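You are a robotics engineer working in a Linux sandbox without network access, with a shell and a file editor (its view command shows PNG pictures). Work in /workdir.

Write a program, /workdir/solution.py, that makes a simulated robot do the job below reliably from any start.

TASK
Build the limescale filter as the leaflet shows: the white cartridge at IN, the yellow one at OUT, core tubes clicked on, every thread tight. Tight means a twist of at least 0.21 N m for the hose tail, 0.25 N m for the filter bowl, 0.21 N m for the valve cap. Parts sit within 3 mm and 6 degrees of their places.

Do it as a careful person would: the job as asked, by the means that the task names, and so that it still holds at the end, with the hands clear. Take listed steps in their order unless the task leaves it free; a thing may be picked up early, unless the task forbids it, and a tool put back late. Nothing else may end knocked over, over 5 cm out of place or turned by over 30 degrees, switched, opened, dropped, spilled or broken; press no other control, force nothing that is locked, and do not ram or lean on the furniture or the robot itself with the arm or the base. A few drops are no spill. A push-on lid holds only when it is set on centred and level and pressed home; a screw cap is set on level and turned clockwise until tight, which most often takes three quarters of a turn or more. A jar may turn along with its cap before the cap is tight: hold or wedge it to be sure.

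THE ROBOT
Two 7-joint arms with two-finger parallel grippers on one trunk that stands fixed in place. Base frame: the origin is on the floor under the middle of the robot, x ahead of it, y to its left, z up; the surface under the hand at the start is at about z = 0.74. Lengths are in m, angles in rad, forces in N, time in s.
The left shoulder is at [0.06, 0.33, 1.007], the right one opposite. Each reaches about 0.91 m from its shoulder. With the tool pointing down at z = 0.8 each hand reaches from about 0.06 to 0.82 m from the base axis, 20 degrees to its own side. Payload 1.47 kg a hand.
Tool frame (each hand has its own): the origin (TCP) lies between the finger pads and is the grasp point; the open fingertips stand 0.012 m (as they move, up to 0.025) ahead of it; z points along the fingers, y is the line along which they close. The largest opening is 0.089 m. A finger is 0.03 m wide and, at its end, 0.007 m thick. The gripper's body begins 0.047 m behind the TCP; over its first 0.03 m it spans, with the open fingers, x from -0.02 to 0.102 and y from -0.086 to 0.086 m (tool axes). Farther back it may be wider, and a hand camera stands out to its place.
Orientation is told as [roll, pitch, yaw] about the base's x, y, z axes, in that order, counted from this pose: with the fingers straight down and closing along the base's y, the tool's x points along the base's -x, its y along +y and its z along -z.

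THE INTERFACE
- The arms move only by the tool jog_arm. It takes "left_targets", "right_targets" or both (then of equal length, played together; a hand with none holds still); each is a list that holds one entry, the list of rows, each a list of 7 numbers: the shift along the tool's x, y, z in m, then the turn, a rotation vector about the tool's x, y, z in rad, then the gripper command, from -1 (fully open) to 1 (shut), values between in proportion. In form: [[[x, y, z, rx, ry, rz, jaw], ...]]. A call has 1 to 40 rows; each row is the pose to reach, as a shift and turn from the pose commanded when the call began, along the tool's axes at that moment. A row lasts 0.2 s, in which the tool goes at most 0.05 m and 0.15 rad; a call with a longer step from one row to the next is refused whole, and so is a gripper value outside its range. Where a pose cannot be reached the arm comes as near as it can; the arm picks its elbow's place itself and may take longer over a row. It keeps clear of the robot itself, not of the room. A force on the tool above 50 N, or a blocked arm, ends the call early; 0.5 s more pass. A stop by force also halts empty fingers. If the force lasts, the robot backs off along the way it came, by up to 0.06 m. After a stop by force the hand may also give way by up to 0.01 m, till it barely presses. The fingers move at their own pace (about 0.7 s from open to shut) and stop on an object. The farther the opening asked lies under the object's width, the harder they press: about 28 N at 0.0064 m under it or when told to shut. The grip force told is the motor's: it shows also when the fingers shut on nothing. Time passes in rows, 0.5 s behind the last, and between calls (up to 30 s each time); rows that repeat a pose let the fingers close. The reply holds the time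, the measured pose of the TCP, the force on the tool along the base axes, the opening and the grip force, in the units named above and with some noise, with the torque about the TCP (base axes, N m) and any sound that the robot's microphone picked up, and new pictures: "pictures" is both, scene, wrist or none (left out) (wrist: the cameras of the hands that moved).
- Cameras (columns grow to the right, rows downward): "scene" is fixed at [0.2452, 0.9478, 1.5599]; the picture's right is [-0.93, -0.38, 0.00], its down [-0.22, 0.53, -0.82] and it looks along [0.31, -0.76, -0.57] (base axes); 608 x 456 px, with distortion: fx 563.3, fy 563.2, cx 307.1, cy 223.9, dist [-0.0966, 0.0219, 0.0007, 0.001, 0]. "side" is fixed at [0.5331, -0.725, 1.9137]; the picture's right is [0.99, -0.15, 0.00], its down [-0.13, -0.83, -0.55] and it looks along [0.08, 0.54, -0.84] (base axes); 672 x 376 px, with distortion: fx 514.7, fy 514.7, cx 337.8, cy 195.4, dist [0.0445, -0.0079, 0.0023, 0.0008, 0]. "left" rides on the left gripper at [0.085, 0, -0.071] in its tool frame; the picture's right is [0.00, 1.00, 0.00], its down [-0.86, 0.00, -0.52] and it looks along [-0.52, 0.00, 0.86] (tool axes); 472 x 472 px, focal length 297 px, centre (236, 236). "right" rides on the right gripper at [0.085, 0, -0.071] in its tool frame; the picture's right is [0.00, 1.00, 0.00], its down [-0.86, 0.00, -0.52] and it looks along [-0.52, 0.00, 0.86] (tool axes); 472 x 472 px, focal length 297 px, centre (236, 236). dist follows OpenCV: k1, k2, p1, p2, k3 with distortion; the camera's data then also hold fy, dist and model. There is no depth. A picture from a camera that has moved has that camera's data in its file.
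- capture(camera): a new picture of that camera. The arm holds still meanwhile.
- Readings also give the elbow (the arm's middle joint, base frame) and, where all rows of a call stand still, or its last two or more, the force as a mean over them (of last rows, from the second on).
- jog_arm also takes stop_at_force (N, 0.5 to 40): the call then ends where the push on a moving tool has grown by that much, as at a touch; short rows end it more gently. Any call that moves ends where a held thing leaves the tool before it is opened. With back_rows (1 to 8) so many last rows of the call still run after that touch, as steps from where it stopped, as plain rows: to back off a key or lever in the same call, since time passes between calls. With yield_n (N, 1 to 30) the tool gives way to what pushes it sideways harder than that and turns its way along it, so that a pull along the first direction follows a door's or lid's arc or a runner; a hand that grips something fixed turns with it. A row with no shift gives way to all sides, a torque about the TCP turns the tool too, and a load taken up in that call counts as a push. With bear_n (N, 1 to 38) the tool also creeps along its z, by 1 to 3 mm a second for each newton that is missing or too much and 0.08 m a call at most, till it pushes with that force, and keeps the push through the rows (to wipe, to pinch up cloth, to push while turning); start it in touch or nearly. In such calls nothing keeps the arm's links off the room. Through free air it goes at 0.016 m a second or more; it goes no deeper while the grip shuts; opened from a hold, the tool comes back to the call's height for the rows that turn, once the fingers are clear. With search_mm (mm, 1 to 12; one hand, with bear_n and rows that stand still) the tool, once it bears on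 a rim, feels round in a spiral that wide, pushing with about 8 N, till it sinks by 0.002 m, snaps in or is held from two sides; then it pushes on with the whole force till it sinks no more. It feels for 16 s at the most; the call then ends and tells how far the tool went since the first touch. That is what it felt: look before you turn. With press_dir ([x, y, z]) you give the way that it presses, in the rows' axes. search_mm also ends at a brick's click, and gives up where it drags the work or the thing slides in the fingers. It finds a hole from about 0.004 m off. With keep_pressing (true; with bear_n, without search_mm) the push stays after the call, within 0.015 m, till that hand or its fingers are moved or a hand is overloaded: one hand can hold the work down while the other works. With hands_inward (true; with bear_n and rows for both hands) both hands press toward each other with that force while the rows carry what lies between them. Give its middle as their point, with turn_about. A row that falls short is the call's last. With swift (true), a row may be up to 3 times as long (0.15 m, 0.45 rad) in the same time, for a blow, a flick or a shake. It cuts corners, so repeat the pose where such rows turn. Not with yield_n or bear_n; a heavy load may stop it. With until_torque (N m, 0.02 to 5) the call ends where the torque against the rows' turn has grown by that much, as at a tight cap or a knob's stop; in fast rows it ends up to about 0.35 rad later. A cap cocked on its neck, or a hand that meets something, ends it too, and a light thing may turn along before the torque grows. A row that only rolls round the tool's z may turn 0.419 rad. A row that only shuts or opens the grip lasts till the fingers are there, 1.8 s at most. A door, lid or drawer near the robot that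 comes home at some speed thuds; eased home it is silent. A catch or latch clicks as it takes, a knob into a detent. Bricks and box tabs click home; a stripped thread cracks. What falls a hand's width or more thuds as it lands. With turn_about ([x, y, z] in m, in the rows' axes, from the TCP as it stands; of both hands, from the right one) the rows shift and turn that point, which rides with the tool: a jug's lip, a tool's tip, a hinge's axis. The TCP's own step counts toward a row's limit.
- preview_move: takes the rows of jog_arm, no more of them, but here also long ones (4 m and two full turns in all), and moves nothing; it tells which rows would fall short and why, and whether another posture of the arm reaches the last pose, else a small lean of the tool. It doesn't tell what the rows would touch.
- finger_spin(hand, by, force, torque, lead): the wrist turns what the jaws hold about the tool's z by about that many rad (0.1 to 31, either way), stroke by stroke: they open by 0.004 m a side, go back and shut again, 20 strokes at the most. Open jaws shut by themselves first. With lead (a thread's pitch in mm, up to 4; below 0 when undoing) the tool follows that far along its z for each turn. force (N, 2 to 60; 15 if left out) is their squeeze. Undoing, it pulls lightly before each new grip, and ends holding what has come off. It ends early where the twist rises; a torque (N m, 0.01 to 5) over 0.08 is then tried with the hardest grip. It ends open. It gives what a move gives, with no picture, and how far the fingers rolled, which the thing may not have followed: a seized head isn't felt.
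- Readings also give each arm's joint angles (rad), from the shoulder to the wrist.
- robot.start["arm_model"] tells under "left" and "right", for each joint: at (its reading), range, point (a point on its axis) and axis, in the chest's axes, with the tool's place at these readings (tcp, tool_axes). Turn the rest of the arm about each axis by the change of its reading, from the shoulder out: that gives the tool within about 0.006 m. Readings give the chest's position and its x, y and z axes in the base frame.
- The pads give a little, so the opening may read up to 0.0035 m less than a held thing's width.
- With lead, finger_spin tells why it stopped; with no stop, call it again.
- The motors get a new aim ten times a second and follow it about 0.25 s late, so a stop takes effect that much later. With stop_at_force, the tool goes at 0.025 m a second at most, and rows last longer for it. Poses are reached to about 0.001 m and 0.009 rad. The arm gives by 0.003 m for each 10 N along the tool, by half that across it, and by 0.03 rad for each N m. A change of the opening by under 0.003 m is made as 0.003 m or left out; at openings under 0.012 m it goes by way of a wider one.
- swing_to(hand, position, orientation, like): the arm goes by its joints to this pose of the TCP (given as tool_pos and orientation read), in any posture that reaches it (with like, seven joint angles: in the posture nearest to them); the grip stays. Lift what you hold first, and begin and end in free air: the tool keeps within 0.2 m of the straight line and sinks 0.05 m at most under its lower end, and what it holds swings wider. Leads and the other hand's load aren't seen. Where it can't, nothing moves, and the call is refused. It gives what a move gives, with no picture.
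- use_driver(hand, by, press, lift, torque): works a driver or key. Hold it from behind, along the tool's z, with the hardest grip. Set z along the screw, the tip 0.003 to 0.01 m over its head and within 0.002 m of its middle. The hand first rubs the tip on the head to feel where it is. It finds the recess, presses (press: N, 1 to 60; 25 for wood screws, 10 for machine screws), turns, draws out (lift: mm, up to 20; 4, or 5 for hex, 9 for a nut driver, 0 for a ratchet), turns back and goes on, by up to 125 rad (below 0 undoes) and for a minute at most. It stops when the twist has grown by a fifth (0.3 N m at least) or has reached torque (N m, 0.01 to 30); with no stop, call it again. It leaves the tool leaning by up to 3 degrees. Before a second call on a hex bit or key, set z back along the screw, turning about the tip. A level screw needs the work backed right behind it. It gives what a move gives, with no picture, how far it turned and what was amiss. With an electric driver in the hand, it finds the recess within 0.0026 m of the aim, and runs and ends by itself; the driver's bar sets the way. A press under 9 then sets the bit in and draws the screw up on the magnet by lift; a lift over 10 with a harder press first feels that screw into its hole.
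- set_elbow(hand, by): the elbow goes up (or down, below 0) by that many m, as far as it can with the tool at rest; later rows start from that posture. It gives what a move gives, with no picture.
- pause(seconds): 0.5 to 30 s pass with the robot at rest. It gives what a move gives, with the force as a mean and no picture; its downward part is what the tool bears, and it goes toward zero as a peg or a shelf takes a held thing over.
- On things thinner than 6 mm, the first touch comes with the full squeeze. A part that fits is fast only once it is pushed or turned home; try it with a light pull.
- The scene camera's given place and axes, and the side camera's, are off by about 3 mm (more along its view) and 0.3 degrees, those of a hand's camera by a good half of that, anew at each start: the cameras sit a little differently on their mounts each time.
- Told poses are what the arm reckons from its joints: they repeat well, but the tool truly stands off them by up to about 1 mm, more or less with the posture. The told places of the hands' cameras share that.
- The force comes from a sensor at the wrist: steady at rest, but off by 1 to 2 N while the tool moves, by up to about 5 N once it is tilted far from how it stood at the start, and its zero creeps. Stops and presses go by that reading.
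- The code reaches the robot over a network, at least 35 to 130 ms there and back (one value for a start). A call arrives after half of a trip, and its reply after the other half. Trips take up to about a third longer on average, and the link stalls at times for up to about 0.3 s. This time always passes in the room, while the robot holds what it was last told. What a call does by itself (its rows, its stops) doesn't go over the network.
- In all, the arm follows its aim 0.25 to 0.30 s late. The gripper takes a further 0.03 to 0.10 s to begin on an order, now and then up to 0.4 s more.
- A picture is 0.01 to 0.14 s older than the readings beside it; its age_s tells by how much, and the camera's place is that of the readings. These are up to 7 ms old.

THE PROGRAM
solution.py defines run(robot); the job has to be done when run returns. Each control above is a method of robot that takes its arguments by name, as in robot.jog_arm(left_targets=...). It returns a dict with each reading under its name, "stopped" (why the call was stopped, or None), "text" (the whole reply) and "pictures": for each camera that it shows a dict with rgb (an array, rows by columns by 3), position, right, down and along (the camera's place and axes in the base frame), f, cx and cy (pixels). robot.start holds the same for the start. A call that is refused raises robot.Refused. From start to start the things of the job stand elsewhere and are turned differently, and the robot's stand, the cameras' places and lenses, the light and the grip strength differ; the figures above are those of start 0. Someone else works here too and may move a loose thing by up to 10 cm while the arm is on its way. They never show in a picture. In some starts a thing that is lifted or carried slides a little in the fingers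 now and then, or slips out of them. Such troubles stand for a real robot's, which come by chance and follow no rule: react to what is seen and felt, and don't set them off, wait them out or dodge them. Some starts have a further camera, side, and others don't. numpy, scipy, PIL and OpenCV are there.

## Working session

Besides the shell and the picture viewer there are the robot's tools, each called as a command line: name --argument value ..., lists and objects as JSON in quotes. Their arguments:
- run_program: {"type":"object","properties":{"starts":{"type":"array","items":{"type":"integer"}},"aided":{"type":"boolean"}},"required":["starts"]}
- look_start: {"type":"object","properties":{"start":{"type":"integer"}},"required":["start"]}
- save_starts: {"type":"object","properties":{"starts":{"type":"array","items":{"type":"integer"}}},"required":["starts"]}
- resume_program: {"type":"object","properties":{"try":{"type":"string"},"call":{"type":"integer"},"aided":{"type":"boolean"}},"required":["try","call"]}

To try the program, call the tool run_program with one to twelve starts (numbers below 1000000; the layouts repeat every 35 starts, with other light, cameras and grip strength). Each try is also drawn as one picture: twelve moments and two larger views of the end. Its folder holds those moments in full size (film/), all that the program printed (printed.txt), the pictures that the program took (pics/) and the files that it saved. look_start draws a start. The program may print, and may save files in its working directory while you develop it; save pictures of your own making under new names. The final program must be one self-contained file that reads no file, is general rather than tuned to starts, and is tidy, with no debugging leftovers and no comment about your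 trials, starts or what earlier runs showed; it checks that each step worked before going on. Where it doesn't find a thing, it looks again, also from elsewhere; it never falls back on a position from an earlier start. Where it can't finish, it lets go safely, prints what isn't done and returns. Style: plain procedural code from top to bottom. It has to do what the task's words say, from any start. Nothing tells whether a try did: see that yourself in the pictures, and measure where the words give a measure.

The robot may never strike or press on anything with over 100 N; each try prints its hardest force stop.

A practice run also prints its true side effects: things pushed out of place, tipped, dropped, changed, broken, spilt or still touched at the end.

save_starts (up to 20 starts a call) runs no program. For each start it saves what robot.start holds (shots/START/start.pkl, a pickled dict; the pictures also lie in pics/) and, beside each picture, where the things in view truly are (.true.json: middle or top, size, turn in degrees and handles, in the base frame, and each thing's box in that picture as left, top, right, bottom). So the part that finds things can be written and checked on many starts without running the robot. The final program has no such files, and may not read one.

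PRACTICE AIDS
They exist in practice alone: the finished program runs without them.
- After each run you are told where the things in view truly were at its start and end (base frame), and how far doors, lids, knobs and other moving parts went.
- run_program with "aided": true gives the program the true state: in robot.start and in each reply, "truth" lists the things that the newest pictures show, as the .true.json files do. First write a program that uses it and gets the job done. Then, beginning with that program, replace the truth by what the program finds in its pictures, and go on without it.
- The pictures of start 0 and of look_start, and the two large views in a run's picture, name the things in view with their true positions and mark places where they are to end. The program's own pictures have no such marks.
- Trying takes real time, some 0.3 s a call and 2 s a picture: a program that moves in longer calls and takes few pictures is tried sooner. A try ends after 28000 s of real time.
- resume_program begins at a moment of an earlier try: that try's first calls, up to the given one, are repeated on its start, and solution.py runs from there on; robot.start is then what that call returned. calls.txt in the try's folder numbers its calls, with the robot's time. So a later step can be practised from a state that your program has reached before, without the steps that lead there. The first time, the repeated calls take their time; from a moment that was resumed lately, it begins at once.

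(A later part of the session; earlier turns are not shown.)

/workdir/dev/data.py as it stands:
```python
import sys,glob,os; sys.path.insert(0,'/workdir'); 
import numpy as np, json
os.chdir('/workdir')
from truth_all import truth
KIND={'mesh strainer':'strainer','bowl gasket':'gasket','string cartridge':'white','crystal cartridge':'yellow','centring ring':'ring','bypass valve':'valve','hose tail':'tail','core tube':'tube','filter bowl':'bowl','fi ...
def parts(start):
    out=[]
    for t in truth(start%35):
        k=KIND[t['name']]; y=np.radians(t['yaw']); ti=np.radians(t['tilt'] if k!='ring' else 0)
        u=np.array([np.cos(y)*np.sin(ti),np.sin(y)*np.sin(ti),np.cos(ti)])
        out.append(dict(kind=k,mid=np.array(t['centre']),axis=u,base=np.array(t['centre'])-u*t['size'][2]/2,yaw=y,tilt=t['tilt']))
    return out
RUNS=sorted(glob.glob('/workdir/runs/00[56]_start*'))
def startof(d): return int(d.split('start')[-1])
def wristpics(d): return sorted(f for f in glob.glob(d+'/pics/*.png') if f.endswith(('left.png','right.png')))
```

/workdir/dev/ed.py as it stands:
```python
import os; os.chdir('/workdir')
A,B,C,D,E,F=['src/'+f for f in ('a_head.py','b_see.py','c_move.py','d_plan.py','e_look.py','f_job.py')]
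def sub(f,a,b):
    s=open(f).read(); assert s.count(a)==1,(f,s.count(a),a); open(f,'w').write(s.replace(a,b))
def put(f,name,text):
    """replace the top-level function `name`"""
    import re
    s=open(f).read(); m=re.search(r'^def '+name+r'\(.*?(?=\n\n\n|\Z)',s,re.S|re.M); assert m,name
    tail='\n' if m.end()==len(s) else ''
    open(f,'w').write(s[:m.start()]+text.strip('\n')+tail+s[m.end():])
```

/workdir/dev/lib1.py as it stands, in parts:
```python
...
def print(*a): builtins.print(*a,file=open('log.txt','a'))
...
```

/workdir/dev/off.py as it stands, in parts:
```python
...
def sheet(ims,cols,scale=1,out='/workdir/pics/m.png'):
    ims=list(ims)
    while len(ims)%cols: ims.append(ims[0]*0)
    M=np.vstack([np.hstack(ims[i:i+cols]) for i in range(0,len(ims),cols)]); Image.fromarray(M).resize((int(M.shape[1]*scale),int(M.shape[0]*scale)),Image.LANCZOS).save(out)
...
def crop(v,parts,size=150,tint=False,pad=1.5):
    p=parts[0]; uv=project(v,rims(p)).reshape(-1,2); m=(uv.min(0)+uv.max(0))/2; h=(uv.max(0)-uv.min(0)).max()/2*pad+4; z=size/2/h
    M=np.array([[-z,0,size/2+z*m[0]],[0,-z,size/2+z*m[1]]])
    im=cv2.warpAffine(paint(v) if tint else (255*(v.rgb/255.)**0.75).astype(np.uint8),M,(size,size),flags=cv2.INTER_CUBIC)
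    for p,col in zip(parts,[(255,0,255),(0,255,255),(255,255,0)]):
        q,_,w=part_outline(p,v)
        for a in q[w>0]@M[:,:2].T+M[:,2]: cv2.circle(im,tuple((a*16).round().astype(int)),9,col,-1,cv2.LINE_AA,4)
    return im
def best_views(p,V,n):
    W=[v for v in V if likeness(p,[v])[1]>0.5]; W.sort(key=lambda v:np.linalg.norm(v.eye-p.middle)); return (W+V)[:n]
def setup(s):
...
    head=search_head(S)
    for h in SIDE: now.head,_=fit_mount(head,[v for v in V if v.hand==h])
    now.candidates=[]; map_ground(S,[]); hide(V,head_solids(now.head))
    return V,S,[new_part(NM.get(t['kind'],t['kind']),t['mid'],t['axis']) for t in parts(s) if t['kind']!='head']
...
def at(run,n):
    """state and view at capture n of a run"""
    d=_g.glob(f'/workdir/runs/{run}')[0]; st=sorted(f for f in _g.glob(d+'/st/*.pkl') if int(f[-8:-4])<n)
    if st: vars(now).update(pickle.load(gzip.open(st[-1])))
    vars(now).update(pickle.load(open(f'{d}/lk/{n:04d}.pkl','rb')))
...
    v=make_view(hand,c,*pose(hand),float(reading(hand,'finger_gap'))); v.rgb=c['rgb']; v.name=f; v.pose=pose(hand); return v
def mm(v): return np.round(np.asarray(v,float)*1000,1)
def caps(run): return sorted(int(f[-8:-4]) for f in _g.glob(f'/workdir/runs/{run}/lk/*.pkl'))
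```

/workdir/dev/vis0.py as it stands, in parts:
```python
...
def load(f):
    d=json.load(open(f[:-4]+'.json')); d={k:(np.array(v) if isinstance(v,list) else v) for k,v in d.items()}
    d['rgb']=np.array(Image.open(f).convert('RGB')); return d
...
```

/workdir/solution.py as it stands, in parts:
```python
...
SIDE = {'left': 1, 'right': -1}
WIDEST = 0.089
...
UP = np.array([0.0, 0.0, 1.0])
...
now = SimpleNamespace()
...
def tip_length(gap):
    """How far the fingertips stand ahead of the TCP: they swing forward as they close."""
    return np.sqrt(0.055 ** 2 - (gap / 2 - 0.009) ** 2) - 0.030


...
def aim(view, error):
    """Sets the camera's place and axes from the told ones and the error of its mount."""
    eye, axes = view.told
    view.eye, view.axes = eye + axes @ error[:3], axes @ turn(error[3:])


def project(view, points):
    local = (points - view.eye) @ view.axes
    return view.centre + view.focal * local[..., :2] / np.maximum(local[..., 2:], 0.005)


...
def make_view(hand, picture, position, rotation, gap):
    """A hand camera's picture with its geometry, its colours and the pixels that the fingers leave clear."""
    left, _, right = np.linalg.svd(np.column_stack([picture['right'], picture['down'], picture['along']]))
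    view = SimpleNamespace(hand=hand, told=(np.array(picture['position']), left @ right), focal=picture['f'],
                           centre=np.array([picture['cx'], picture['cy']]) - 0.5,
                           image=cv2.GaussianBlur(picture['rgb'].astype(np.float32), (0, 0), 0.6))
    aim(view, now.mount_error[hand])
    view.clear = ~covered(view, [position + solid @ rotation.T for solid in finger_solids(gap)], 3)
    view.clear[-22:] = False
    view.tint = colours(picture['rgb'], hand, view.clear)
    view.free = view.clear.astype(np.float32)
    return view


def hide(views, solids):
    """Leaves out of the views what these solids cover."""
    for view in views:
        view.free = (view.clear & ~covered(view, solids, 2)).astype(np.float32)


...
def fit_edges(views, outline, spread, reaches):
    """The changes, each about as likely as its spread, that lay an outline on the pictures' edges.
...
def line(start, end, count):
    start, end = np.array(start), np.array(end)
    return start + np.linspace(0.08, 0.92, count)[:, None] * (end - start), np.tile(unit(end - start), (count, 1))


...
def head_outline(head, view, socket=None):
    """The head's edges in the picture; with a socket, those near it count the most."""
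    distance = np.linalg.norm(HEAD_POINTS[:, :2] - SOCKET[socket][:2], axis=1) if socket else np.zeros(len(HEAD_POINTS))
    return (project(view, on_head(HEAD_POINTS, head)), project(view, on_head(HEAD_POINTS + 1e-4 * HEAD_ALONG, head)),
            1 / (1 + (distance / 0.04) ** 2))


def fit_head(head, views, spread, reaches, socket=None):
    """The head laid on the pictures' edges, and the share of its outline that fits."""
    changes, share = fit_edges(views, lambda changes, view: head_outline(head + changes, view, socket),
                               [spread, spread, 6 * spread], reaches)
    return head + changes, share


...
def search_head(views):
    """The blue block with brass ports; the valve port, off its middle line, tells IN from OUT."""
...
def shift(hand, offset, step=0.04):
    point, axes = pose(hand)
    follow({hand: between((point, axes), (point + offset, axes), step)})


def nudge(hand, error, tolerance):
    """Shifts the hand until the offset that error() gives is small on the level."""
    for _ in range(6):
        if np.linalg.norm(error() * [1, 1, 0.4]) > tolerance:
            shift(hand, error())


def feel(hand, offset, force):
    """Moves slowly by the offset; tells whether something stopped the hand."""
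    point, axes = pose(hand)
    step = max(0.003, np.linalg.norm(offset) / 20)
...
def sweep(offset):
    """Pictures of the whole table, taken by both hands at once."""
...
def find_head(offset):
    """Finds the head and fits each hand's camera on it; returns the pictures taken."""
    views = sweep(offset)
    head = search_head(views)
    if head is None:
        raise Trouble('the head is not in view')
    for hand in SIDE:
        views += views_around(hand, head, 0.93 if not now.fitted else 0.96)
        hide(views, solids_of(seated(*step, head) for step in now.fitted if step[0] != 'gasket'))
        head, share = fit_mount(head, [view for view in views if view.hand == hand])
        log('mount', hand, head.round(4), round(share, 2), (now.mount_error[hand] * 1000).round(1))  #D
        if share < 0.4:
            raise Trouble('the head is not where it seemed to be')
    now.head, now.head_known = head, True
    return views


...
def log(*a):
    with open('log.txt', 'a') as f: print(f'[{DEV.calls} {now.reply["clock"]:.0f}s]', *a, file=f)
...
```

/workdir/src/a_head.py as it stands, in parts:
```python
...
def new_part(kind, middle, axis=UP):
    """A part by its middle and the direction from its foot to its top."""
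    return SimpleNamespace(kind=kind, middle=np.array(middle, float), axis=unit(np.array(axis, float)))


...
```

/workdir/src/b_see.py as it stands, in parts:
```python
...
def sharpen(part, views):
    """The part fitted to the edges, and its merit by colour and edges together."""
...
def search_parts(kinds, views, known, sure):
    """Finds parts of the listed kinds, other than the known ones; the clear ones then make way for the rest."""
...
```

```bash
cd /workdir; cat dev/off.py dev/t13.py; nproc; free -g
```

```text
import sys,time; sys.path.insert(0,'/workdir/dev')
from data import *; from vis0 import load; from PIL import Image
import glob as _g
SRC=''.join(l if not l.rstrip().endswith('#D') or 'value =' in l or 'candidates' in l else '\n' for f in sorted(_g.glob('/workdir/src/*.py')) for l in open(f))
exec(compile(SRC,'sol','exec'))
CT=np.array([0.085,0,-0.071]); CA=np.array([[0,1,0],[-0.857,0,-0.515],[-0.515,0,0.857]]).T
def reset():
    now.mount_error={h:np.zeros(6) for h in SIDE}; now.balance={h:np.ones(3,np.float32) for h in SIDE}
def oview(f,gap=0.089):
    c=load(f); A=np.column_stack([c['right'],c['down'],c['along']]); R=A@CA.T
    v=make_view('left' if 'left' in f else 'right',c,c['position']-R@CT,R,gap); v.name=f; v.rgb=c['rgb']; return v
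COL=dict(table=(0,70,0),mat=(50,50,50),grey=(130,130,130),white=(255,255,255),glass=(0,200,220),red=(255,0,0),warm=(255,170,0),green=(0,255,0),blue=(0,0,255))
def paint(v):
    o=np.zeros((472,472,3),np.float32)
    for k,c in COL.items(): o=o*(1-v.tint[k][...,None])+v.tint[k][...,None]*np.array(c)
    o[v.free==0]=o[v.free==0]*0.5+np.array([100,0,100])
    return np.clip(o,0,255).astype(np.uint8)
def sheet(ims,cols,scale=1,out='/workdir/pics/m.png'):
    ims=list(ims)
    while len(ims)%cols: ims.append(ims[0]*0)
    M=np.vstack([np.hstack(ims[i:i+cols]) for i in range(0,len(ims),cols)]); Image.fromarray(M).resize((int(M.shape[1]*scale),int(M.shape[0]*scale)),Image.LANCZOS).save(out)
NM={'white':'white cartridge','yellow':'yellow cartridge'}
def crop(v,parts,size=150,tint=False,pad=1.5):
    p=parts[0]; uv=project(v,rims(p)).reshape(-1,2); m=(uv.min(0)+uv.max(0))/2; h=(uv.max(0)-uv.min(0)).max()/2*pad+4; z=size/2/h
    M=np.array([[-z,0,size/2+z*m[0]],[0,-z,size/2+z*m[1]]])
    im=cv2.warpAffine(paint(v) if tint else (255*(v.rgb/255.)**0.75).astype(np.uint8),M,(size,size),flags=cv2.INTER_CUBIC)
    for p,col in zip(parts,[(255,0,255),(0,255,255),(255,255,0)]):
        q,_,w=part_outline(p,v)
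        for a in q[w>0]@M[:,:2].T+M[:,2]: cv2.circle(im,tuple((a*16).round().astype(int)),9,col,-1,cv2.LINE_AA,4)
    return im
def best_views(p,V,n):
    W=[v for v in V if likeness(p,[v])[1]>0.5]; W.sort(key=lambda v:np.linalg.norm(v.eye-p.middle)); return (W+V)[:n]
def setup(s):
    d=[d for d in RUNS if startof(d)==s][0]; reset(); V=[oview(f) for f in wristpics(d)]; S=V[:10]
    head=search_head(S)
    for h in SIDE: now.head,_=fit_mount(head,[v for v in V if v.hand==h])
    now.candidates=[]; map_ground(S,[]); hide(V,head_solids(now.head))
    return V,S,[new_part(NM.get(t['kind'],t['kind']),t['mid'],t['axis']) for t in parts(s) if t['kind']!='head']
import pickle,gzip
def at(run,n):
    """state and view at capture n of a run"""
    d=_g.glob(f'/workdir/runs/{run}')[0]; st=sorted(f for f in _g.glob(d+'/st/*.pkl') if int(f[-8:-4])<n)
    if st: vars(now).update(pickle.load(gzip.open(st[-1])))
    vars(now).update(pickle.load(open(f'{d}/lk/{n:04d}.pkl','rb')))
    f=sorted((f for f in _g.glob(f'{d}/pics/*.png') if '/000_' not in f),key=lambda f:int(f.split('/')[-1].split('_')[0]))[caps(run).index(n)]; hand='left' if 'left' in f else 'right'; c=load(f)
    v=make_view(hand,c,*pose(hand),float(reading(hand,'finger_gap'))); v.rgb=c['rgb']; v.name=f; v.pose=pose(hand); return v
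def mm(v): return np.round(np.asarray(v,float)*1000,1)
def caps(run): return sorted(int(f[-8:-4]) for f in _g.glob(f'/workdir/runs/{run}/lk/*.pkl'))
from off import *
import copy
def fl(c):
    pad,tip,far=0.0445+c[0],tip_length(0.089)+c[1],-0.0145+c[2]
    P=[line([far,s*pad,tip],[0.012,s*pad,tip],10) for s in (1,-1)]+[line([far,s*pad,tip],[far,s*pad,tip-0.025],10) for s in (1,-1)]
    return [np.vstack(col) for col in zip(*P)]
def fo(view,c,off=np.zeros(3)):
    P,D=fl(c); p,A=view.tool; P=P+off
    return project(view,p+P@A.T),project(view,p+(P+1e-4*D)@A.T),np.ones(len(P))
def fingers(V):
    W=[copy.copy(v) for v in V]
    for w in W: w.free=np.ones_like(w.free); w.fing=True
    return W
def fit2(head,V,W,c,nuis):
    def outline(ch,view):
        aim(view,ch[6:])
        if hasattr(view,'fing'):
            a,b,w=fo(view,c); return a,b,w*0.3
        R=turn([ch[3],ch[4],0]); m=np.array([*head[:2],0.79]); h=head+ch[:3]
        f=lambda P:project(view,(on_head(P,h)-m)@R.T+m+ch[5]*UP)
        return f(HEAD_POINTS),f(HEAD_POINTS+1e-4*HEAD_ALONG),np.ones(len(HEAD_POINTS))
    ch,share=fit_edges(V+W,outline,[0.003,0.003,0.02]+[0.002*nuis+1e-6]*2+[0.0005*nuis+1e-7]+[0.002]*3+[0.003]*3,(8,6,5,4,3,3,2,2,1.5))
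    return ch,share
if __name__=='__main__':
  R={k:[] for k in 'ABC'}; data=[]
  for d in RUNS:
    s=startof(d); reset(); V=[oview(f) for f in wristpics(d)]
    for v in V:
        A=v.told[1]@CA.T; u,_,w=np.linalg.svd(A); A=u@w; v.tool=(v.told[0]-A@CT,A)
    head=search_head(V[:10])
    for h in SIDE:
        H=[v for v in V if v.hand==h]; N=H[5:]
        if len(N)<3: continue
        for v in H: del v.tint,v.rgb
        data.append((s,h,head,H)); W=fingers(H); o=f'{s} {h[0]}'
        for k,(VV,nu) in dict(A=(H,0),B=(N,0),C=(N,1)).items():
            ch,sh=fit2(head,VV,[],None,nu)
            for w in W: aim(w,ch[6:])
            c,fs=fit_edges(W,lambda x,v:fo(v,[x[0],x[1],x[2]],np.array([0,x[3],0])),[0.002]*4,(8,6,4,3,2,1.5))
            R[k].append(np.r_[c,ch[6:]]); o+=f' {k} {mm(c)} {fs:.2f}'
        print(o,mm(ch[3:6]))
  for k in R: print(k,'mean',mm(np.mean(R[k],0)),'sd',np.round(np.std(R[k],0)*1000,2))
  pickle.dump(data,open('/tmp/cal.pkl','wb'))
2
               total        used        free      shared  buff/cache   available
Mem:               3           0           2           0           1           3
Swap:              0           0           0
```

```bash
cd /workdir; grep -E "spin|tighten|TROUBLE|=====|END" runs/018_start142/log.txt | cut -c1-420; echo; grep -E "spin|tighten|TROUBLE|=====|END" runs/018_start144/log.txt | cut -c1-420
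```

```text
[0 0s] ===== survey
[26 39s] ===== stand_bowls_up
[61 101s] ===== bring_head_near
[61 101s] ===== fit valve valve port
[85 134s] ===== fit strainer IN port
[105 154s] ===== fit strainer OUT port
[127 181s] ===== fit cap valve port
[152 273s]    spin fingers rolled: 11.816 | strokes: 9 z [-7.000e-01 -8.000e-01  8.173e+02] 0.0412 2.972
[182 303s]    tighten zero -0.015 0.08:0.00 0.16:0.00 0.24:0.01 0.32:0.01 0.40:0.00 0.48:0.02 0.56:0.00 0.64:0.00 0.72:0.01 0.80:0.00 0.88:0.01 0.96:0.01 1.04:0.01 [-1.3 -2.6  9.1] z 813.3
[185 341s]    spin fingers rolled: 5.742 | strokes: 4 | stopped: the twist at the wrist rose to the torque asked for z [3.000e-01 3.000e-01 8.117e+02] 0.0423 1.307
[206 362s]    tighten zero -0.015 0.08:0.12 0.16:0.24 0.18:0.21 0.21:0.24 0.23:0.26 0.26:0.24 0.29:0.27 0.31:0.24 0.34:0.30 [ 0.1 -0.2  7.3] z 812.8
[210 365s] ===== fit tail IN port
[257 481s]    spin fingers rolled: 18.326 | strokes: 7 z [  1.5   1.  814. ] 0.0476 -2.676
[307 530s]    tighten zero 0.000 0.08:0.03 0.16:0.04 0.24:0.04 0.32:0.04 0.40:0.04 0.48:0.04 0.56:0.07 0.64:0.16 0.67:0.14 0.69:0.20 0.72:0.19 0.74:0.18 0.77:0.20 0.79:0.19 0.82:0.21 0.84:0.19 0.87:0.14 0.89:0.17 0.92:0.18 0.94:0.16 0.97:0.14 0.99:0.12 1.07:0.04 [-0.6  2.1  5.2] z 809.9
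[310 552s]    spin fingers rolled: 0.017 | strokes: 2 | stopped: the twist at the wrist rose to the torque asked for z [1.000e-01 7.000e-01 8.097e+02] 0.0473 0.738
[326 566s] END real 1502

[0 0s] ===== survey
[26 40s] ===== stand_bowls_up
[62 109s] ===== bring_head_near
[72 123s] ===== fit valve valve port
[155 234s] ===== fit strainer IN port
[173 258s] ===== fit strainer OUT port
[184 276s] TROUBLE the part slipped out of the fingers
[191 287s] ===== fit strainer OUT port
[260 373s] ===== fit cap valve port
[301 491s]    spin fingers rolled: 18.483 | strokes: 8 | stopped: the twist at the wrist rose to the torque asked for z [ 4.00e-01 -6.00e-01  8.14e+02] 0.0424 -1.599
[336 526s]    tighten zero 0.010 0.08:0.21 0.11:0.21 0.13:0.21 0.15:0.20 0.18:0.21 0.20:0.21 0.23:0.20 0.26:0.15 0.28:0.17 0.31:0.12 0.33:0.12 0.41:0.15 0.44:0.23 0.46:0.27 0.49:0.22 0.51:0.31 [-1.   0.4  7.2] z 811.4
[340 529s] ===== fit tail IN port
[396 655s]    spin fingers rolled: 16.581 | strokes: 6 z [ 7.000e-01 -3.000e-01  8.135e+02] 0.0475 -2.965
[422 682s] END real 1503
```

```bash
cd /workdir; sed -n 1,400p runs/018_start144/log.txt | cut -c1-200 | sed -n 8,75p; head -c 1500 runs/018_start144/calls.txt; ls runs/018_start144
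```

```text
[33 67s]    closed 0.0508 [ 0.8 -0.5 -0.7]
[34 67s]    held [-0.3 -1.  11.7] [ 0.1 -1.  -0.4] [0.941 0.001 0.339] 0.55
[36 69s] put [420.7 197.9 778.6] [ 2.36 -0.24 -0.24]
[38 76s]    touched True [ 1.8  1.  -1.6]
[42 79s]    again bow(425.8,196.9,765.9 t90 y-45) -> bow(425.8,198.1,765.9 t90 y-46) 0.95
[45 85s] grip bow(425.8,198.1,765.9 t90 y-46) left merit 4.91 [429.9 193.9 777.2] [2.34 0.37 0.36] [ 0.5  0.  12.8] [ 0.87  0.   -0.5 ]
[47 88s]    again bow(425.8,198.1,765.9 t90 y-46) -> bow(420.9,199.3,767.4 t88 y-47) 0.64
[48 88s] grip bow(420.9,199.3,767.4 t88 y-47) left merit 4.92 [424.7 195.3 779. ] [2.33 0.35 0.33] [ 0.5  0.  12.8] [ 0.87  0.   -0.5 ]
[50 90s]    again bow(420.9,199.3,767.4 t88 y-47) -> bow(421.1,199.0,767.4 t86 y-47) 0.67
[53 98s]    closed 0.0512 [-0.1  0.6  0.2]
[54 98s]    held [ 0.6 -0.7 12.2] [ 0.  -0.7 -0.4] [ 0.853 -0.    -0.522] 0.77
[56 99s] put [427.5 206.2 785.4] [ 1.18 -0.94  0.39]
[58 106s]    touched True [ 0.8  0.5 -1.7]
[62 109s]    again bow(424.8,196.7,779.5) -> bow(424.3,203.2,779.5) 0.92
[62 109s] ===== bring_head_near
[65 113s]    head 0.79 [-1.8  0.   0. ] [-0.  -0.1  0. ] yaw 4.7118
[69 121s] pulled [-27. -15.   0.] [-24.5  -9.6   0.3] None [4.8 4.3 0.2]
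[72 123s]    head 0.8 [-0.7  0.4  0. ] [-0. -0.  0.] yaw 4.7663
[72 123s] ===== fit valve valve port
[74 129s] grip tai(531.2,-99.6,754.6 t90 y-6 m0.98) right merit 2.50 [527.3 -99.2 776. ] [3.04 0.03 0.27] [ 9.5  0.  19.6] [ 0.97  0.   -0.26]
[76 134s]    again tai(531.2,-99.6,754.6 t90 y-6 m0.98) -> tai(529.9,-100.4,755.3 t91 y-8) 0.75
[79 140s]    closed 0.0312 [-0.1  0.8  0.3]
[80 140s]    held [10.2 -0.3 19.5] [ 0.6 -0.3  0.2] [ 0.969  0.004 -0.248] 0.23
[82 141s] put [ 431.3 -119.8  768.9] [ 1.96 -0.96 -0.4 ]
[84 148s]    touched True [ 0.1  0.2 -0. ]
[88 151s]    again tai(437.4,-133.5,764.5) -> tai(435.8,-128.8,764.5) 0.49
[91 158s] grip val(522.8,-54.4,746.2 t103 y-169 m0.98) left merit 0.38 [521.4 -54.6 769.4] [-2.95  0.04 -0.23] [-4.   0.  22.9] [-1.  0. -0.]
[93 164s]    again val(522.8,-54.4,746.2 t103 y-169 m0.98) -> val(520.5,-54.8,746.7 t107 y-176) 1.19
[96 169s]    closed 0.012 [ 0.2  0.1 -0.7]
[97 169s]    held [-4.2 -0.2 23.3] [-0.  -0.2 -0.3] [-0.999 -0.01   0.041] 0.24
[99 170s] put [420.3 -47.5 769.1] [ 0.79  0.03 -0.03]
[102 179s]    touched True [-0.1 -0.1  3.5]
[106 182s]    again val(424.1,-44.2,749.5 t90 y44) -> val(421.9,-47.3,749.5 t103 y44) 1.32
[107 182s] grip val(421.9,-47.3,749.5 t77 y-136) left merit 4.54 [414.3 -54.7 770.2] [ 0.77  0.21 -0.21] [-4.   0.  22.9] [ 0.87  0.   -0.5 ]
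[109 184s]    again val(421.9,-47.3,749.5 t77 y-136) -> val(420.5,-48.8,749.5 t79 y-136) 1.28
[112 189s]    closed 0.0115 [0.4 0.5 0.1]
[113 189s]    held [-3.9  0.3 22.9] [0.5 0.3 0.1] [ 0.901  0.002 -0.433] 0.34
[115 190s] put [420.9 -31.5 767.1] [ 0.79 -0.74  0.74]
[117 196s]    touched True [ 1.  -0.2  6.2]
[121 199s]    again val(409.7,-43.5,752.0) -> val(408.9,-43.6,752.0) 1.12
[122 199s] grip val(408.9,-43.6,752.0) left merit 3.00 [408.9 -43.6 778.9] [ 0.64 -0.    0.  ] [ 0.   0.  26.9] [-0. -0. -1.]
[124 204s]    again val(408.9,-43.6,752.0) -> val(407.9,-43.9,752.0) 1.05
[127 210s]    closed 0.012 [0.6 0.3 0.2]
[128 210s]    held [-0.   1.1 26.7] [0.6 1.1 0. ] [ 0.003 -0.    -1.   ] 0.39
[132 214s]    slide [-0.   0.2 -1. ] [ 0.011  0.    -1.   ] [0.77 0.59 0.53 0.55 0.6 ]
[132 214s]    head 0.79 [0.2 0.1 0. ] [-0.   0.1  0. ] yaw 4.7640
[135 217s]    lower gate 0.792 [ 0.1  0.  -3.7] [ -0.    0.1 -11.9] True [ 0.7 -0.1  0.9] [0.01 0.09 0.  ]
[137 217s]    head 0.73 [-0.5 -0.3  0. ] [0.1 0.  0. ] yaw 4.7638
[144 224s]    lower gate 0.792 [ 0.3 -1.2 -2.9] [  0.    0.1 -11.9] True [0.4 0.2 0.9] [-0.02  0.07  0.  ]
[146 225s]    head 0.7 [0.1 0.1 0. ] [ 0.1 -0.   0. ] yaw 4.7639
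[151 230s]    lower gate 0.792 [-0.2 -0.2 -3.5] [0.4 0.8 0.3] True [ 0.  -1.4  1. ] [-0.03  0.07  0.01]
[155 234s]    head 0.78 [-0.  -0.1  0. ] [0. 0. 0.] yaw 4.7645
[155 234s]    seated valve [-0.1 -0.2 -0.4] 0.64 [0.56 0.99]
[155 234s] ===== fit strainer IN port
[156 234s] grip str(496.1,102.6,751.5 m0.97) left merit 3.00 [496.1 102.6 779. ] [-3.11 -0.    0.  ] [ 0.   0.  27.5] [-0. -0. -1.]
[158 240s]    again str(496.1,102.6,751.5 m0.97) -> str(495.8,102.9,751.5) 1.04
[161 247s]    closed 0.0156 [ 0.  -0.3 -0.3]
[162 247s]    held [ 0.4  0.1 27.8] [0.4 0.1 0. ] [-0.003 -0.    -1.   ] 0.32
[166 250s]    slide [-0.  -0.7  0.2] [ 0.018 -0.    -1.   ] [ 0.47  0.34  0.06 -0.01  0.04]
[166 250s]    head 0.77 [0.1 0.7 0. ] [-0.1 -0.1  0. ] yaw 4.7656
[169 254s]    lower gate 0.792 [-0.2  0.2 -3.2] [0.3 0.5 0.1] True [ 1.1 -0.3  1.1] [-0.04  0.04  0.01]
[173 258s]    head 0.82 [-0.2  0.1  0. ] [-0.1 -0.   0. ] yaw 4.7665
[173 258s]    seated strainer [-0.1  0.1 -0.4] 0.66 [0.38 0.99]
[173 258s] ===== fit strainer OUT port
[175 263s] grip str(428.0,53.5,751.4 m0.92) right merit 3.00 [428.   53.5 778.9] [-1.32 -0.   -0.  ] [ 0.   0.  27.5] [-0. -0. -1.]
[177 267s]    again str(428.0,53.5,751.4 m0.92) -> str(428.7,54.3,751.4) 1.21
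[180 272s]    closed 0.0161 [0.4 0.1 0.1]
[181 272s]    held [-0.1  0.7 27.4] [0.2 0.7 0. ] [-0.002 -0.    -1.   ] 0.29
1 1.9 s jog_arm
2 2.0 s capture
3 2.1 s capture
4 4.2 s jog_arm
5 4.3 s capture
6 4.5 s capture
7 7.4 s jog_arm
8 7.5 s capture
9 7.6 s capture
10 10.7 s jog_arm
11 10.8 s capture
12 11.0 s capture
13 15.4 s jog_arm
14 17.1 s jog_arm
15 17.1 s capture
16 20.7 s jog_arm
17 20.7 s capture
18 24.3 s jog_arm
19 24.3 s capture
20 28.3 s jog_arm
21 33.2 s jog_arm
22 33.3 s capture
23 36.9 s jog_arm
24 36.9 s capture
25 40.4 s jog_arm
26 40.5 s capture
27 55.9 s preview_move
28 59.2 s jog_arm
29 59.2 s capture
30 60.2 s jog_arm
31 65.0 s jog_arm
32 65.8 s jog_arm
33 67.3 s jog_arm
34 67.3 s capture
35 68.6 s jog_arm
36 68.9 s preview_move
37 72.9 s jog_arm
38 75.5 s jog_arm
39 76.3 s jog_arm
40 77.5 s jog_arm
41 78.6 s jog_arm
42 78.6 s capture
43 84.5 s jog_arm
44 85.3 s jog_arm
45 85.4 s preview_move
46 88.1 s jog_arm
47 88.2 s capture
48 89.0 s preview_move
49 90.1 s jog_arm
50 90.2 s capture
51 91.2 s jog_arm
52 96.0 s jog_arm
53 97.5 s jog_arm
54 97.5 s capture
55 98.7 s jog_arm
56 99.0 s preview_move
57 103.1 s jog_arm
58 105.7 s jog_arm
59 106.6 s jog_arm
60 107.8 s jog_arm
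61 108.8 s jog_arm
62 108.9 s capture
63 109.5 s preview_move
64 112.6 s jog_arm
65 112.7 s capture
66 113.6 s jog_arm
67 116.0 s jog_arm
68 117.8 s jog_arm
69 120.6 s jog_arm
70 122.3 s jog_arm
71 123.3 s jog_arm
72 123.4 s capture
73 129.4 s jog_arm
74 129.4 s preview_move
75 133.5 s jog_arm
76 133.6 s capture
77 134.5 s jog_arm
78 138.4 s jog_arm
79 139.8 s jog_arm
80 139.9 s capture
81 141.0 s jog_arm
calls.txt
film
film.png
lk
log.txt
ov
pics
printed.txt
solution.py
st
```

```bash
cd /workdir/dev && cat > e2.py <<'EOF'
from ed import *
sub(B,"""                           centre=np.array([picture['cx'], picture['cy']]) - 0.5,
""","""                           centre=np.array([picture['cx'], picture['cy']]) - 0.5, tool=(position, rotation),
""")
put(B,'fit_mount','''
def finger_outline(view):
    """The ends and the far edges of the wide open fingers' pads in the picture."""
    (point, axes), tip, far = view.tool, tip_length(WIDEST) - 0.0003, -0.0148
    pieces = [line([far, pad, tip], end, 10) for pad in (WIDEST / 2, -WIDEST / 2)
              for end in ([0.012, pad, tip], [far, pad, tip - 0.025])]
    points, along = (np.vstack(column) @ axes.T for column in zip(*pieces))
    return project(view, point + points), project(view, point + points + 1e-4 * along), np.full(len(points), 0.3)


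def fit_mount(head, views):
    """Learns from the head and the open fingers how one hand's camera sits on its mount; returns the head."""
    def outline(changes, view):
        aim(view, changes[4:])
        if view.free.all():
            return finger_outline(view)
        view.eye = view.eye + changes[3] * UP  # the hand's told height is a little off, too
        return head_outline(head + changes[:3], view)

    unmasked = [SimpleNamespace(**{**vars(view), 'free': np.ones_like(view.free)}) for view in views]
    changes, _ = fit_edges(views + unmasked, outline, [0.003, 0.003, 0.02, 0.001] + [0.002] * 3 + [0.003] * 3,
                           (8, 6, 5, 4, 3, 3, 2, 2, 1.5))
    now.sag = changes[3]  #D
    for view in views:
        now.mount_error[view.hand] = changes[4:]
        aim(view, changes[4:])
    return fit_head(head + changes[:3], views, 0.001, (2,))
''')
sub(E,"(now.mount_error[hand] * 1000).round(1))  #D","(now.mount_error[hand] * 1000).round(1), 'sag', mm(now.sag))  #D")
sub(E,"""    views = sweep(offset)
    head = search_head(views)
""","""    now.opening = dict.fromkeys(SIDE, WIDEST)
    views = sweep(offset)
    head = search_head(views)
""")
put(C,'nudge','''
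def nudge(hand, error, tolerance):
    """Shifts the hand until the offset that error() gives is small on the level."""
    trace = [mm(error())]  #D
    for gain in 1, 0.7, 0.6, 0.5:
        if np.linalg.norm(error() * [1, 1, 0.3]) > tolerance:
            shift(hand, gain * error())
            trace.append(mm(error()))  #D
    log('   nudge', *trace) if len(trace) > 3 else None  #D
''')
EOF
python3 e2.py && cat > t14.py <<'EOF'
from off import *
import sys
old=open('/workdir/runs/018_start142/solution.py').read(); import re
exec(re.search(r'^def fit_mount\(.*?(?=\n\n\n)',old,re.S|re.M).group(0).replace('fit_mount','fit_old'))
for run in '018_start142','018_start144':
    cs=caps(run)[:14]; V=[at(run,n) for n in cs]; st=pickle.load(gzip.open(f'/workdir/runs/{run}/st/0026.pkl'))
    for h in SIDE:
        H=[v for v in V if v.hand==h]; hide(H,[])
        t=time.time(); a,s=fit_old(st['head'],H); print(run,h,'old',mm(a),round(s,2),mm(now.mount_error[h]),round(time.time()-t,1))
        t=time.time(); a,s=fit_mount(st['head'],H); print(run,h,'new',mm(a),round(s,2),mm(now.mount_error[h]),round(time.time()-t,1))
EOF
python3 t14.py
```

```text
018_start142 left old [ 655.2  -19.3 4710.8] 0.75 [-1.2  1.   0.4  0.4  0.3 -1.5] 0.1
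018_start142 left new [ 655.1  -19.3 4711.5] 0.75 [-0.7  1.2  0.6  1.7 -1.2 -2.6] 0.4
018_start142 right old [ 653.7  -17.1 4715.1] 0.83 [-1.9 -1.   0.3  0.6  0.2 -1.4] 0.2
018_start142 right new [ 653.8  -17.1 4715.7] 0.73 [-2.1 -0.5 -0.5  0.7  0.7 -1.3] 0.5
018_start144 left old [ 703.9   32.8 4712.2] 0.82 [-0.3  0.5 -1.2  1.4  0.9  0.4] 0.1
018_start144 left new [ 703.9   32.8 4712. ] 0.83 [-0.6  0.5 -1.2  1.1  2.   1. ] 0.5
018_start144 right old [ 706.1   32.8 4712.4] 0.8 [-0.3 -0.9  0.1  2.  -2.4 -2.4] 0.2
018_start144 right new [ 706.    32.8 4712.3] 0.8 [-0.7 -0.9  0.4  2.2 -1.2 -2. ] 0.5
```

```bash
cd /workdir/dev && cat t3.py | head -40; cat > t15.py <<'EOF'
from off import *
ims=[]
for s in 58,63,51,37:
    V,S,P=setup(s)
    f=search_parts(['cap'],V,[p for p in P if p.kind!='cap'],False)
    print(s,[(mm(p.middle),p.axis.round(2),p.value) for p in f])
    p=f[0]; hide(V,[]); W=best_views(p,V,6)
    ims+=[crop(v,[p],200)*0+crop(v,[new_part('cap',p.middle+[0,0,0],p.axis)],200) for v in W]
    q=new_part('cap',p.middle,-p.axis)
    print('  flip',sharpen(p,W)[1],sharpen(q,W)[1],[(round(sharpen(p,[w])[1],2),round(sharpen(q,[w])[1],2)) for w in W])
sheet(ims,6)
EOF
python3 t15.py
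```

```text
from off import *
KINDS=[k for k,_ in STEPS]; NM={'white':'white cartridge','yellow':'yellow cartridge'}
def ang(a,b): return np.degrees(np.arccos(np.clip(a@b,-1,1)))
def top_picture(V,found):
    im=np.zeros(GRID+(3,),np.float32)
    for k,c in COL.items(): im+=from_above(V,k,0.75)[...,None]*np.array(c,np.float32)
    im=np.clip(im,0,255).astype(np.uint8); im[now.clutter>0]=im[now.clutter>0]//2+np.array([90,0,90],np.uint8)
    e=cv2.Canny(((now.floor>0.745)*255).astype(np.uint8),50,100)>0; im[e]=(255,0,255)
    for p in found:
        for s in rims(p): cv2.polylines(im,[cv2.convexHull((((s[:,:2]-CORNER)/CELL)[:,::-1]).round().astype(np.int32))],True,(255,0,255))
    return im[::-1,::-1]
ims=[]
for d in RUNS:
    s=startof(d)
    if len(sys.argv)>1 and str(s) not in sys.argv[1:]: continue
    reset(); t0=time.time(); V=[oview(f) for f in wristpics(d)]; S=V[:10]; T=parts(s); H=[p for p in T if p['kind']=='head'][0]
    head=search_head(S); t1=time.time()
    ht=np.array([*(H['mid'][:2]+0.004*np.array([-np.sin(H['yaw']),np.cos(H['yaw'])])),H['yaw']])
    def herr(h): return ((h-ht+[0,0,np.pi])%[9,9,2*np.pi]-[0,0,np.pi]+[4.5,4.5,0])%[9,9,99]-[4.5,4.5,0] if 0 else np.r_[(h-ht)[:2]*1000,np.degrees((h[2]-ht[2]+np.pi)%(2*np.pi)-np.pi)].round(1)
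    o=f'== {s} head {herr(head)}'
    for h in SIDE:
        hh,share=fit_mount(head,[v for v in V if v.hand==h]); o+=f' {h[0]} {herr(hh)} {share:.2f} {(now.mount_error[h]*1000).round(1)}'
    now.head=hh; t2=time.time(); now.candidates=[]; map_ground(S,[]); found=search_parts(KINDS,V,[]); map_ground(S,head_solids(now.head)+solids_of(found)); t3=time.time()
    if 0: print(o,'t %.1f %.1f %.1f'%(t1-t0,t2-t1,t3-t2))
    o=f'S{s} {t3-t2:.0f}s'
    for p in found:
        c=[t for t in T if NM.get(t['kind'],t['kind'])==p.kind]
        if not c: o+=f' cap:{p.value:.2f}/{np.degrees(tilt_of(p.axis)):.0f}'; continue
        t=min(c,key=lambda t:np.linalg.norm(t['mid']-p.middle)); e=np.linalg.norm(t['mid']-p.middle)*1000; a=abs(t['tilt']-np.degrees(tilt_of(p.axis)))
        o+=f" {'!!' if e>6 or a>8 else ''}{p.kind[:3]}:{p.value:.2f}/{e:.0f}/{a:.0f}" if e>6 or a>8 or p.value<0.8 else ''
    rest=[(v,p) for p,v in now.candidates if not any(overlap(p,q) for q in found)]; rest.sort(key=lambda x:-x[0])
    print('  ',len(found),o,'| next',[(p.kind[:3],round(float(v),2)) for v,p in rest[:2]])
    hide(S,[]); ims.append(top_picture(S,found))
sheet(ims[:4],2,1.0,f'/tmp/top{len(sys.argv)}_{sys.argv[1]}.png')
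58 [(array([507.3, 198.2, 753.7]), array([-0.96,  0.25,  0.1 ]), np.float64(1.0467623568153341))]
  flip 1.0679543263794449 0.9638879708700694 [(np.float64(1.25), np.float64(1.19)), (np.float64(1.12), np.float64(1.05)), (np.float64(1.19), np.float64(1.14)), (np.float64(1.14), np.float64(1.02)), (np.float64(1.27), np.float64(1.25)), (np.float64(1.02), np.float64(0.93))]
63 [(array([461.2,  91.2, 754.1]), array([-0.99, -0.15,  0.04]), np.float64(1.100092838208725))]
  flip 1.0591021965822243 1.0358638663579864 [(np.float64(1.21), np.float64(1.16)), (np.float64(1.11), np.float64(1.01)), (np.float64(1.26), np.float64(1.22)), (np.float64(1.21), np.float64(1.19)), (np.float64(1.06), np.float64(0.96)), (np.float64(1.18), np.float64(1.28))]
51 [(array([525.7,  69.7, 759.2]), array([-0.,  0.,  1.]), np.float64(1.1048028027792998))]
  flip 1.0917550321194325 0.8277620620280142 [(np.float64(1.19), np.float64(0.91)), (np.float64(1.19), np.float64(0.9)), (np.float64(0.96), np.float64(0.61)), (np.float64(1.04), np.float64(0.73)), (np.float64(1.17), np.float64(0.97)), (np.float64(1.16), np.float64(0.93))]
37 [(array([543.2, -87.9, 759.4]), array([ 0., -0.,  1.]), np.float64(1.1470447434328541))]
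  flip 1.081543330465223 0.8366062324964926 [(np.float64(1.25), np.float64(0.99)), (np.float64(1.27), np.float64(1.01)), (np.float64(1.32), np.float64(1.07)), (np.float64(1.29), np.float64(0.98)), (np.float64(1.19), np.float64(0.91)), (np.float64(1.01), np.float64(0.74))]
```

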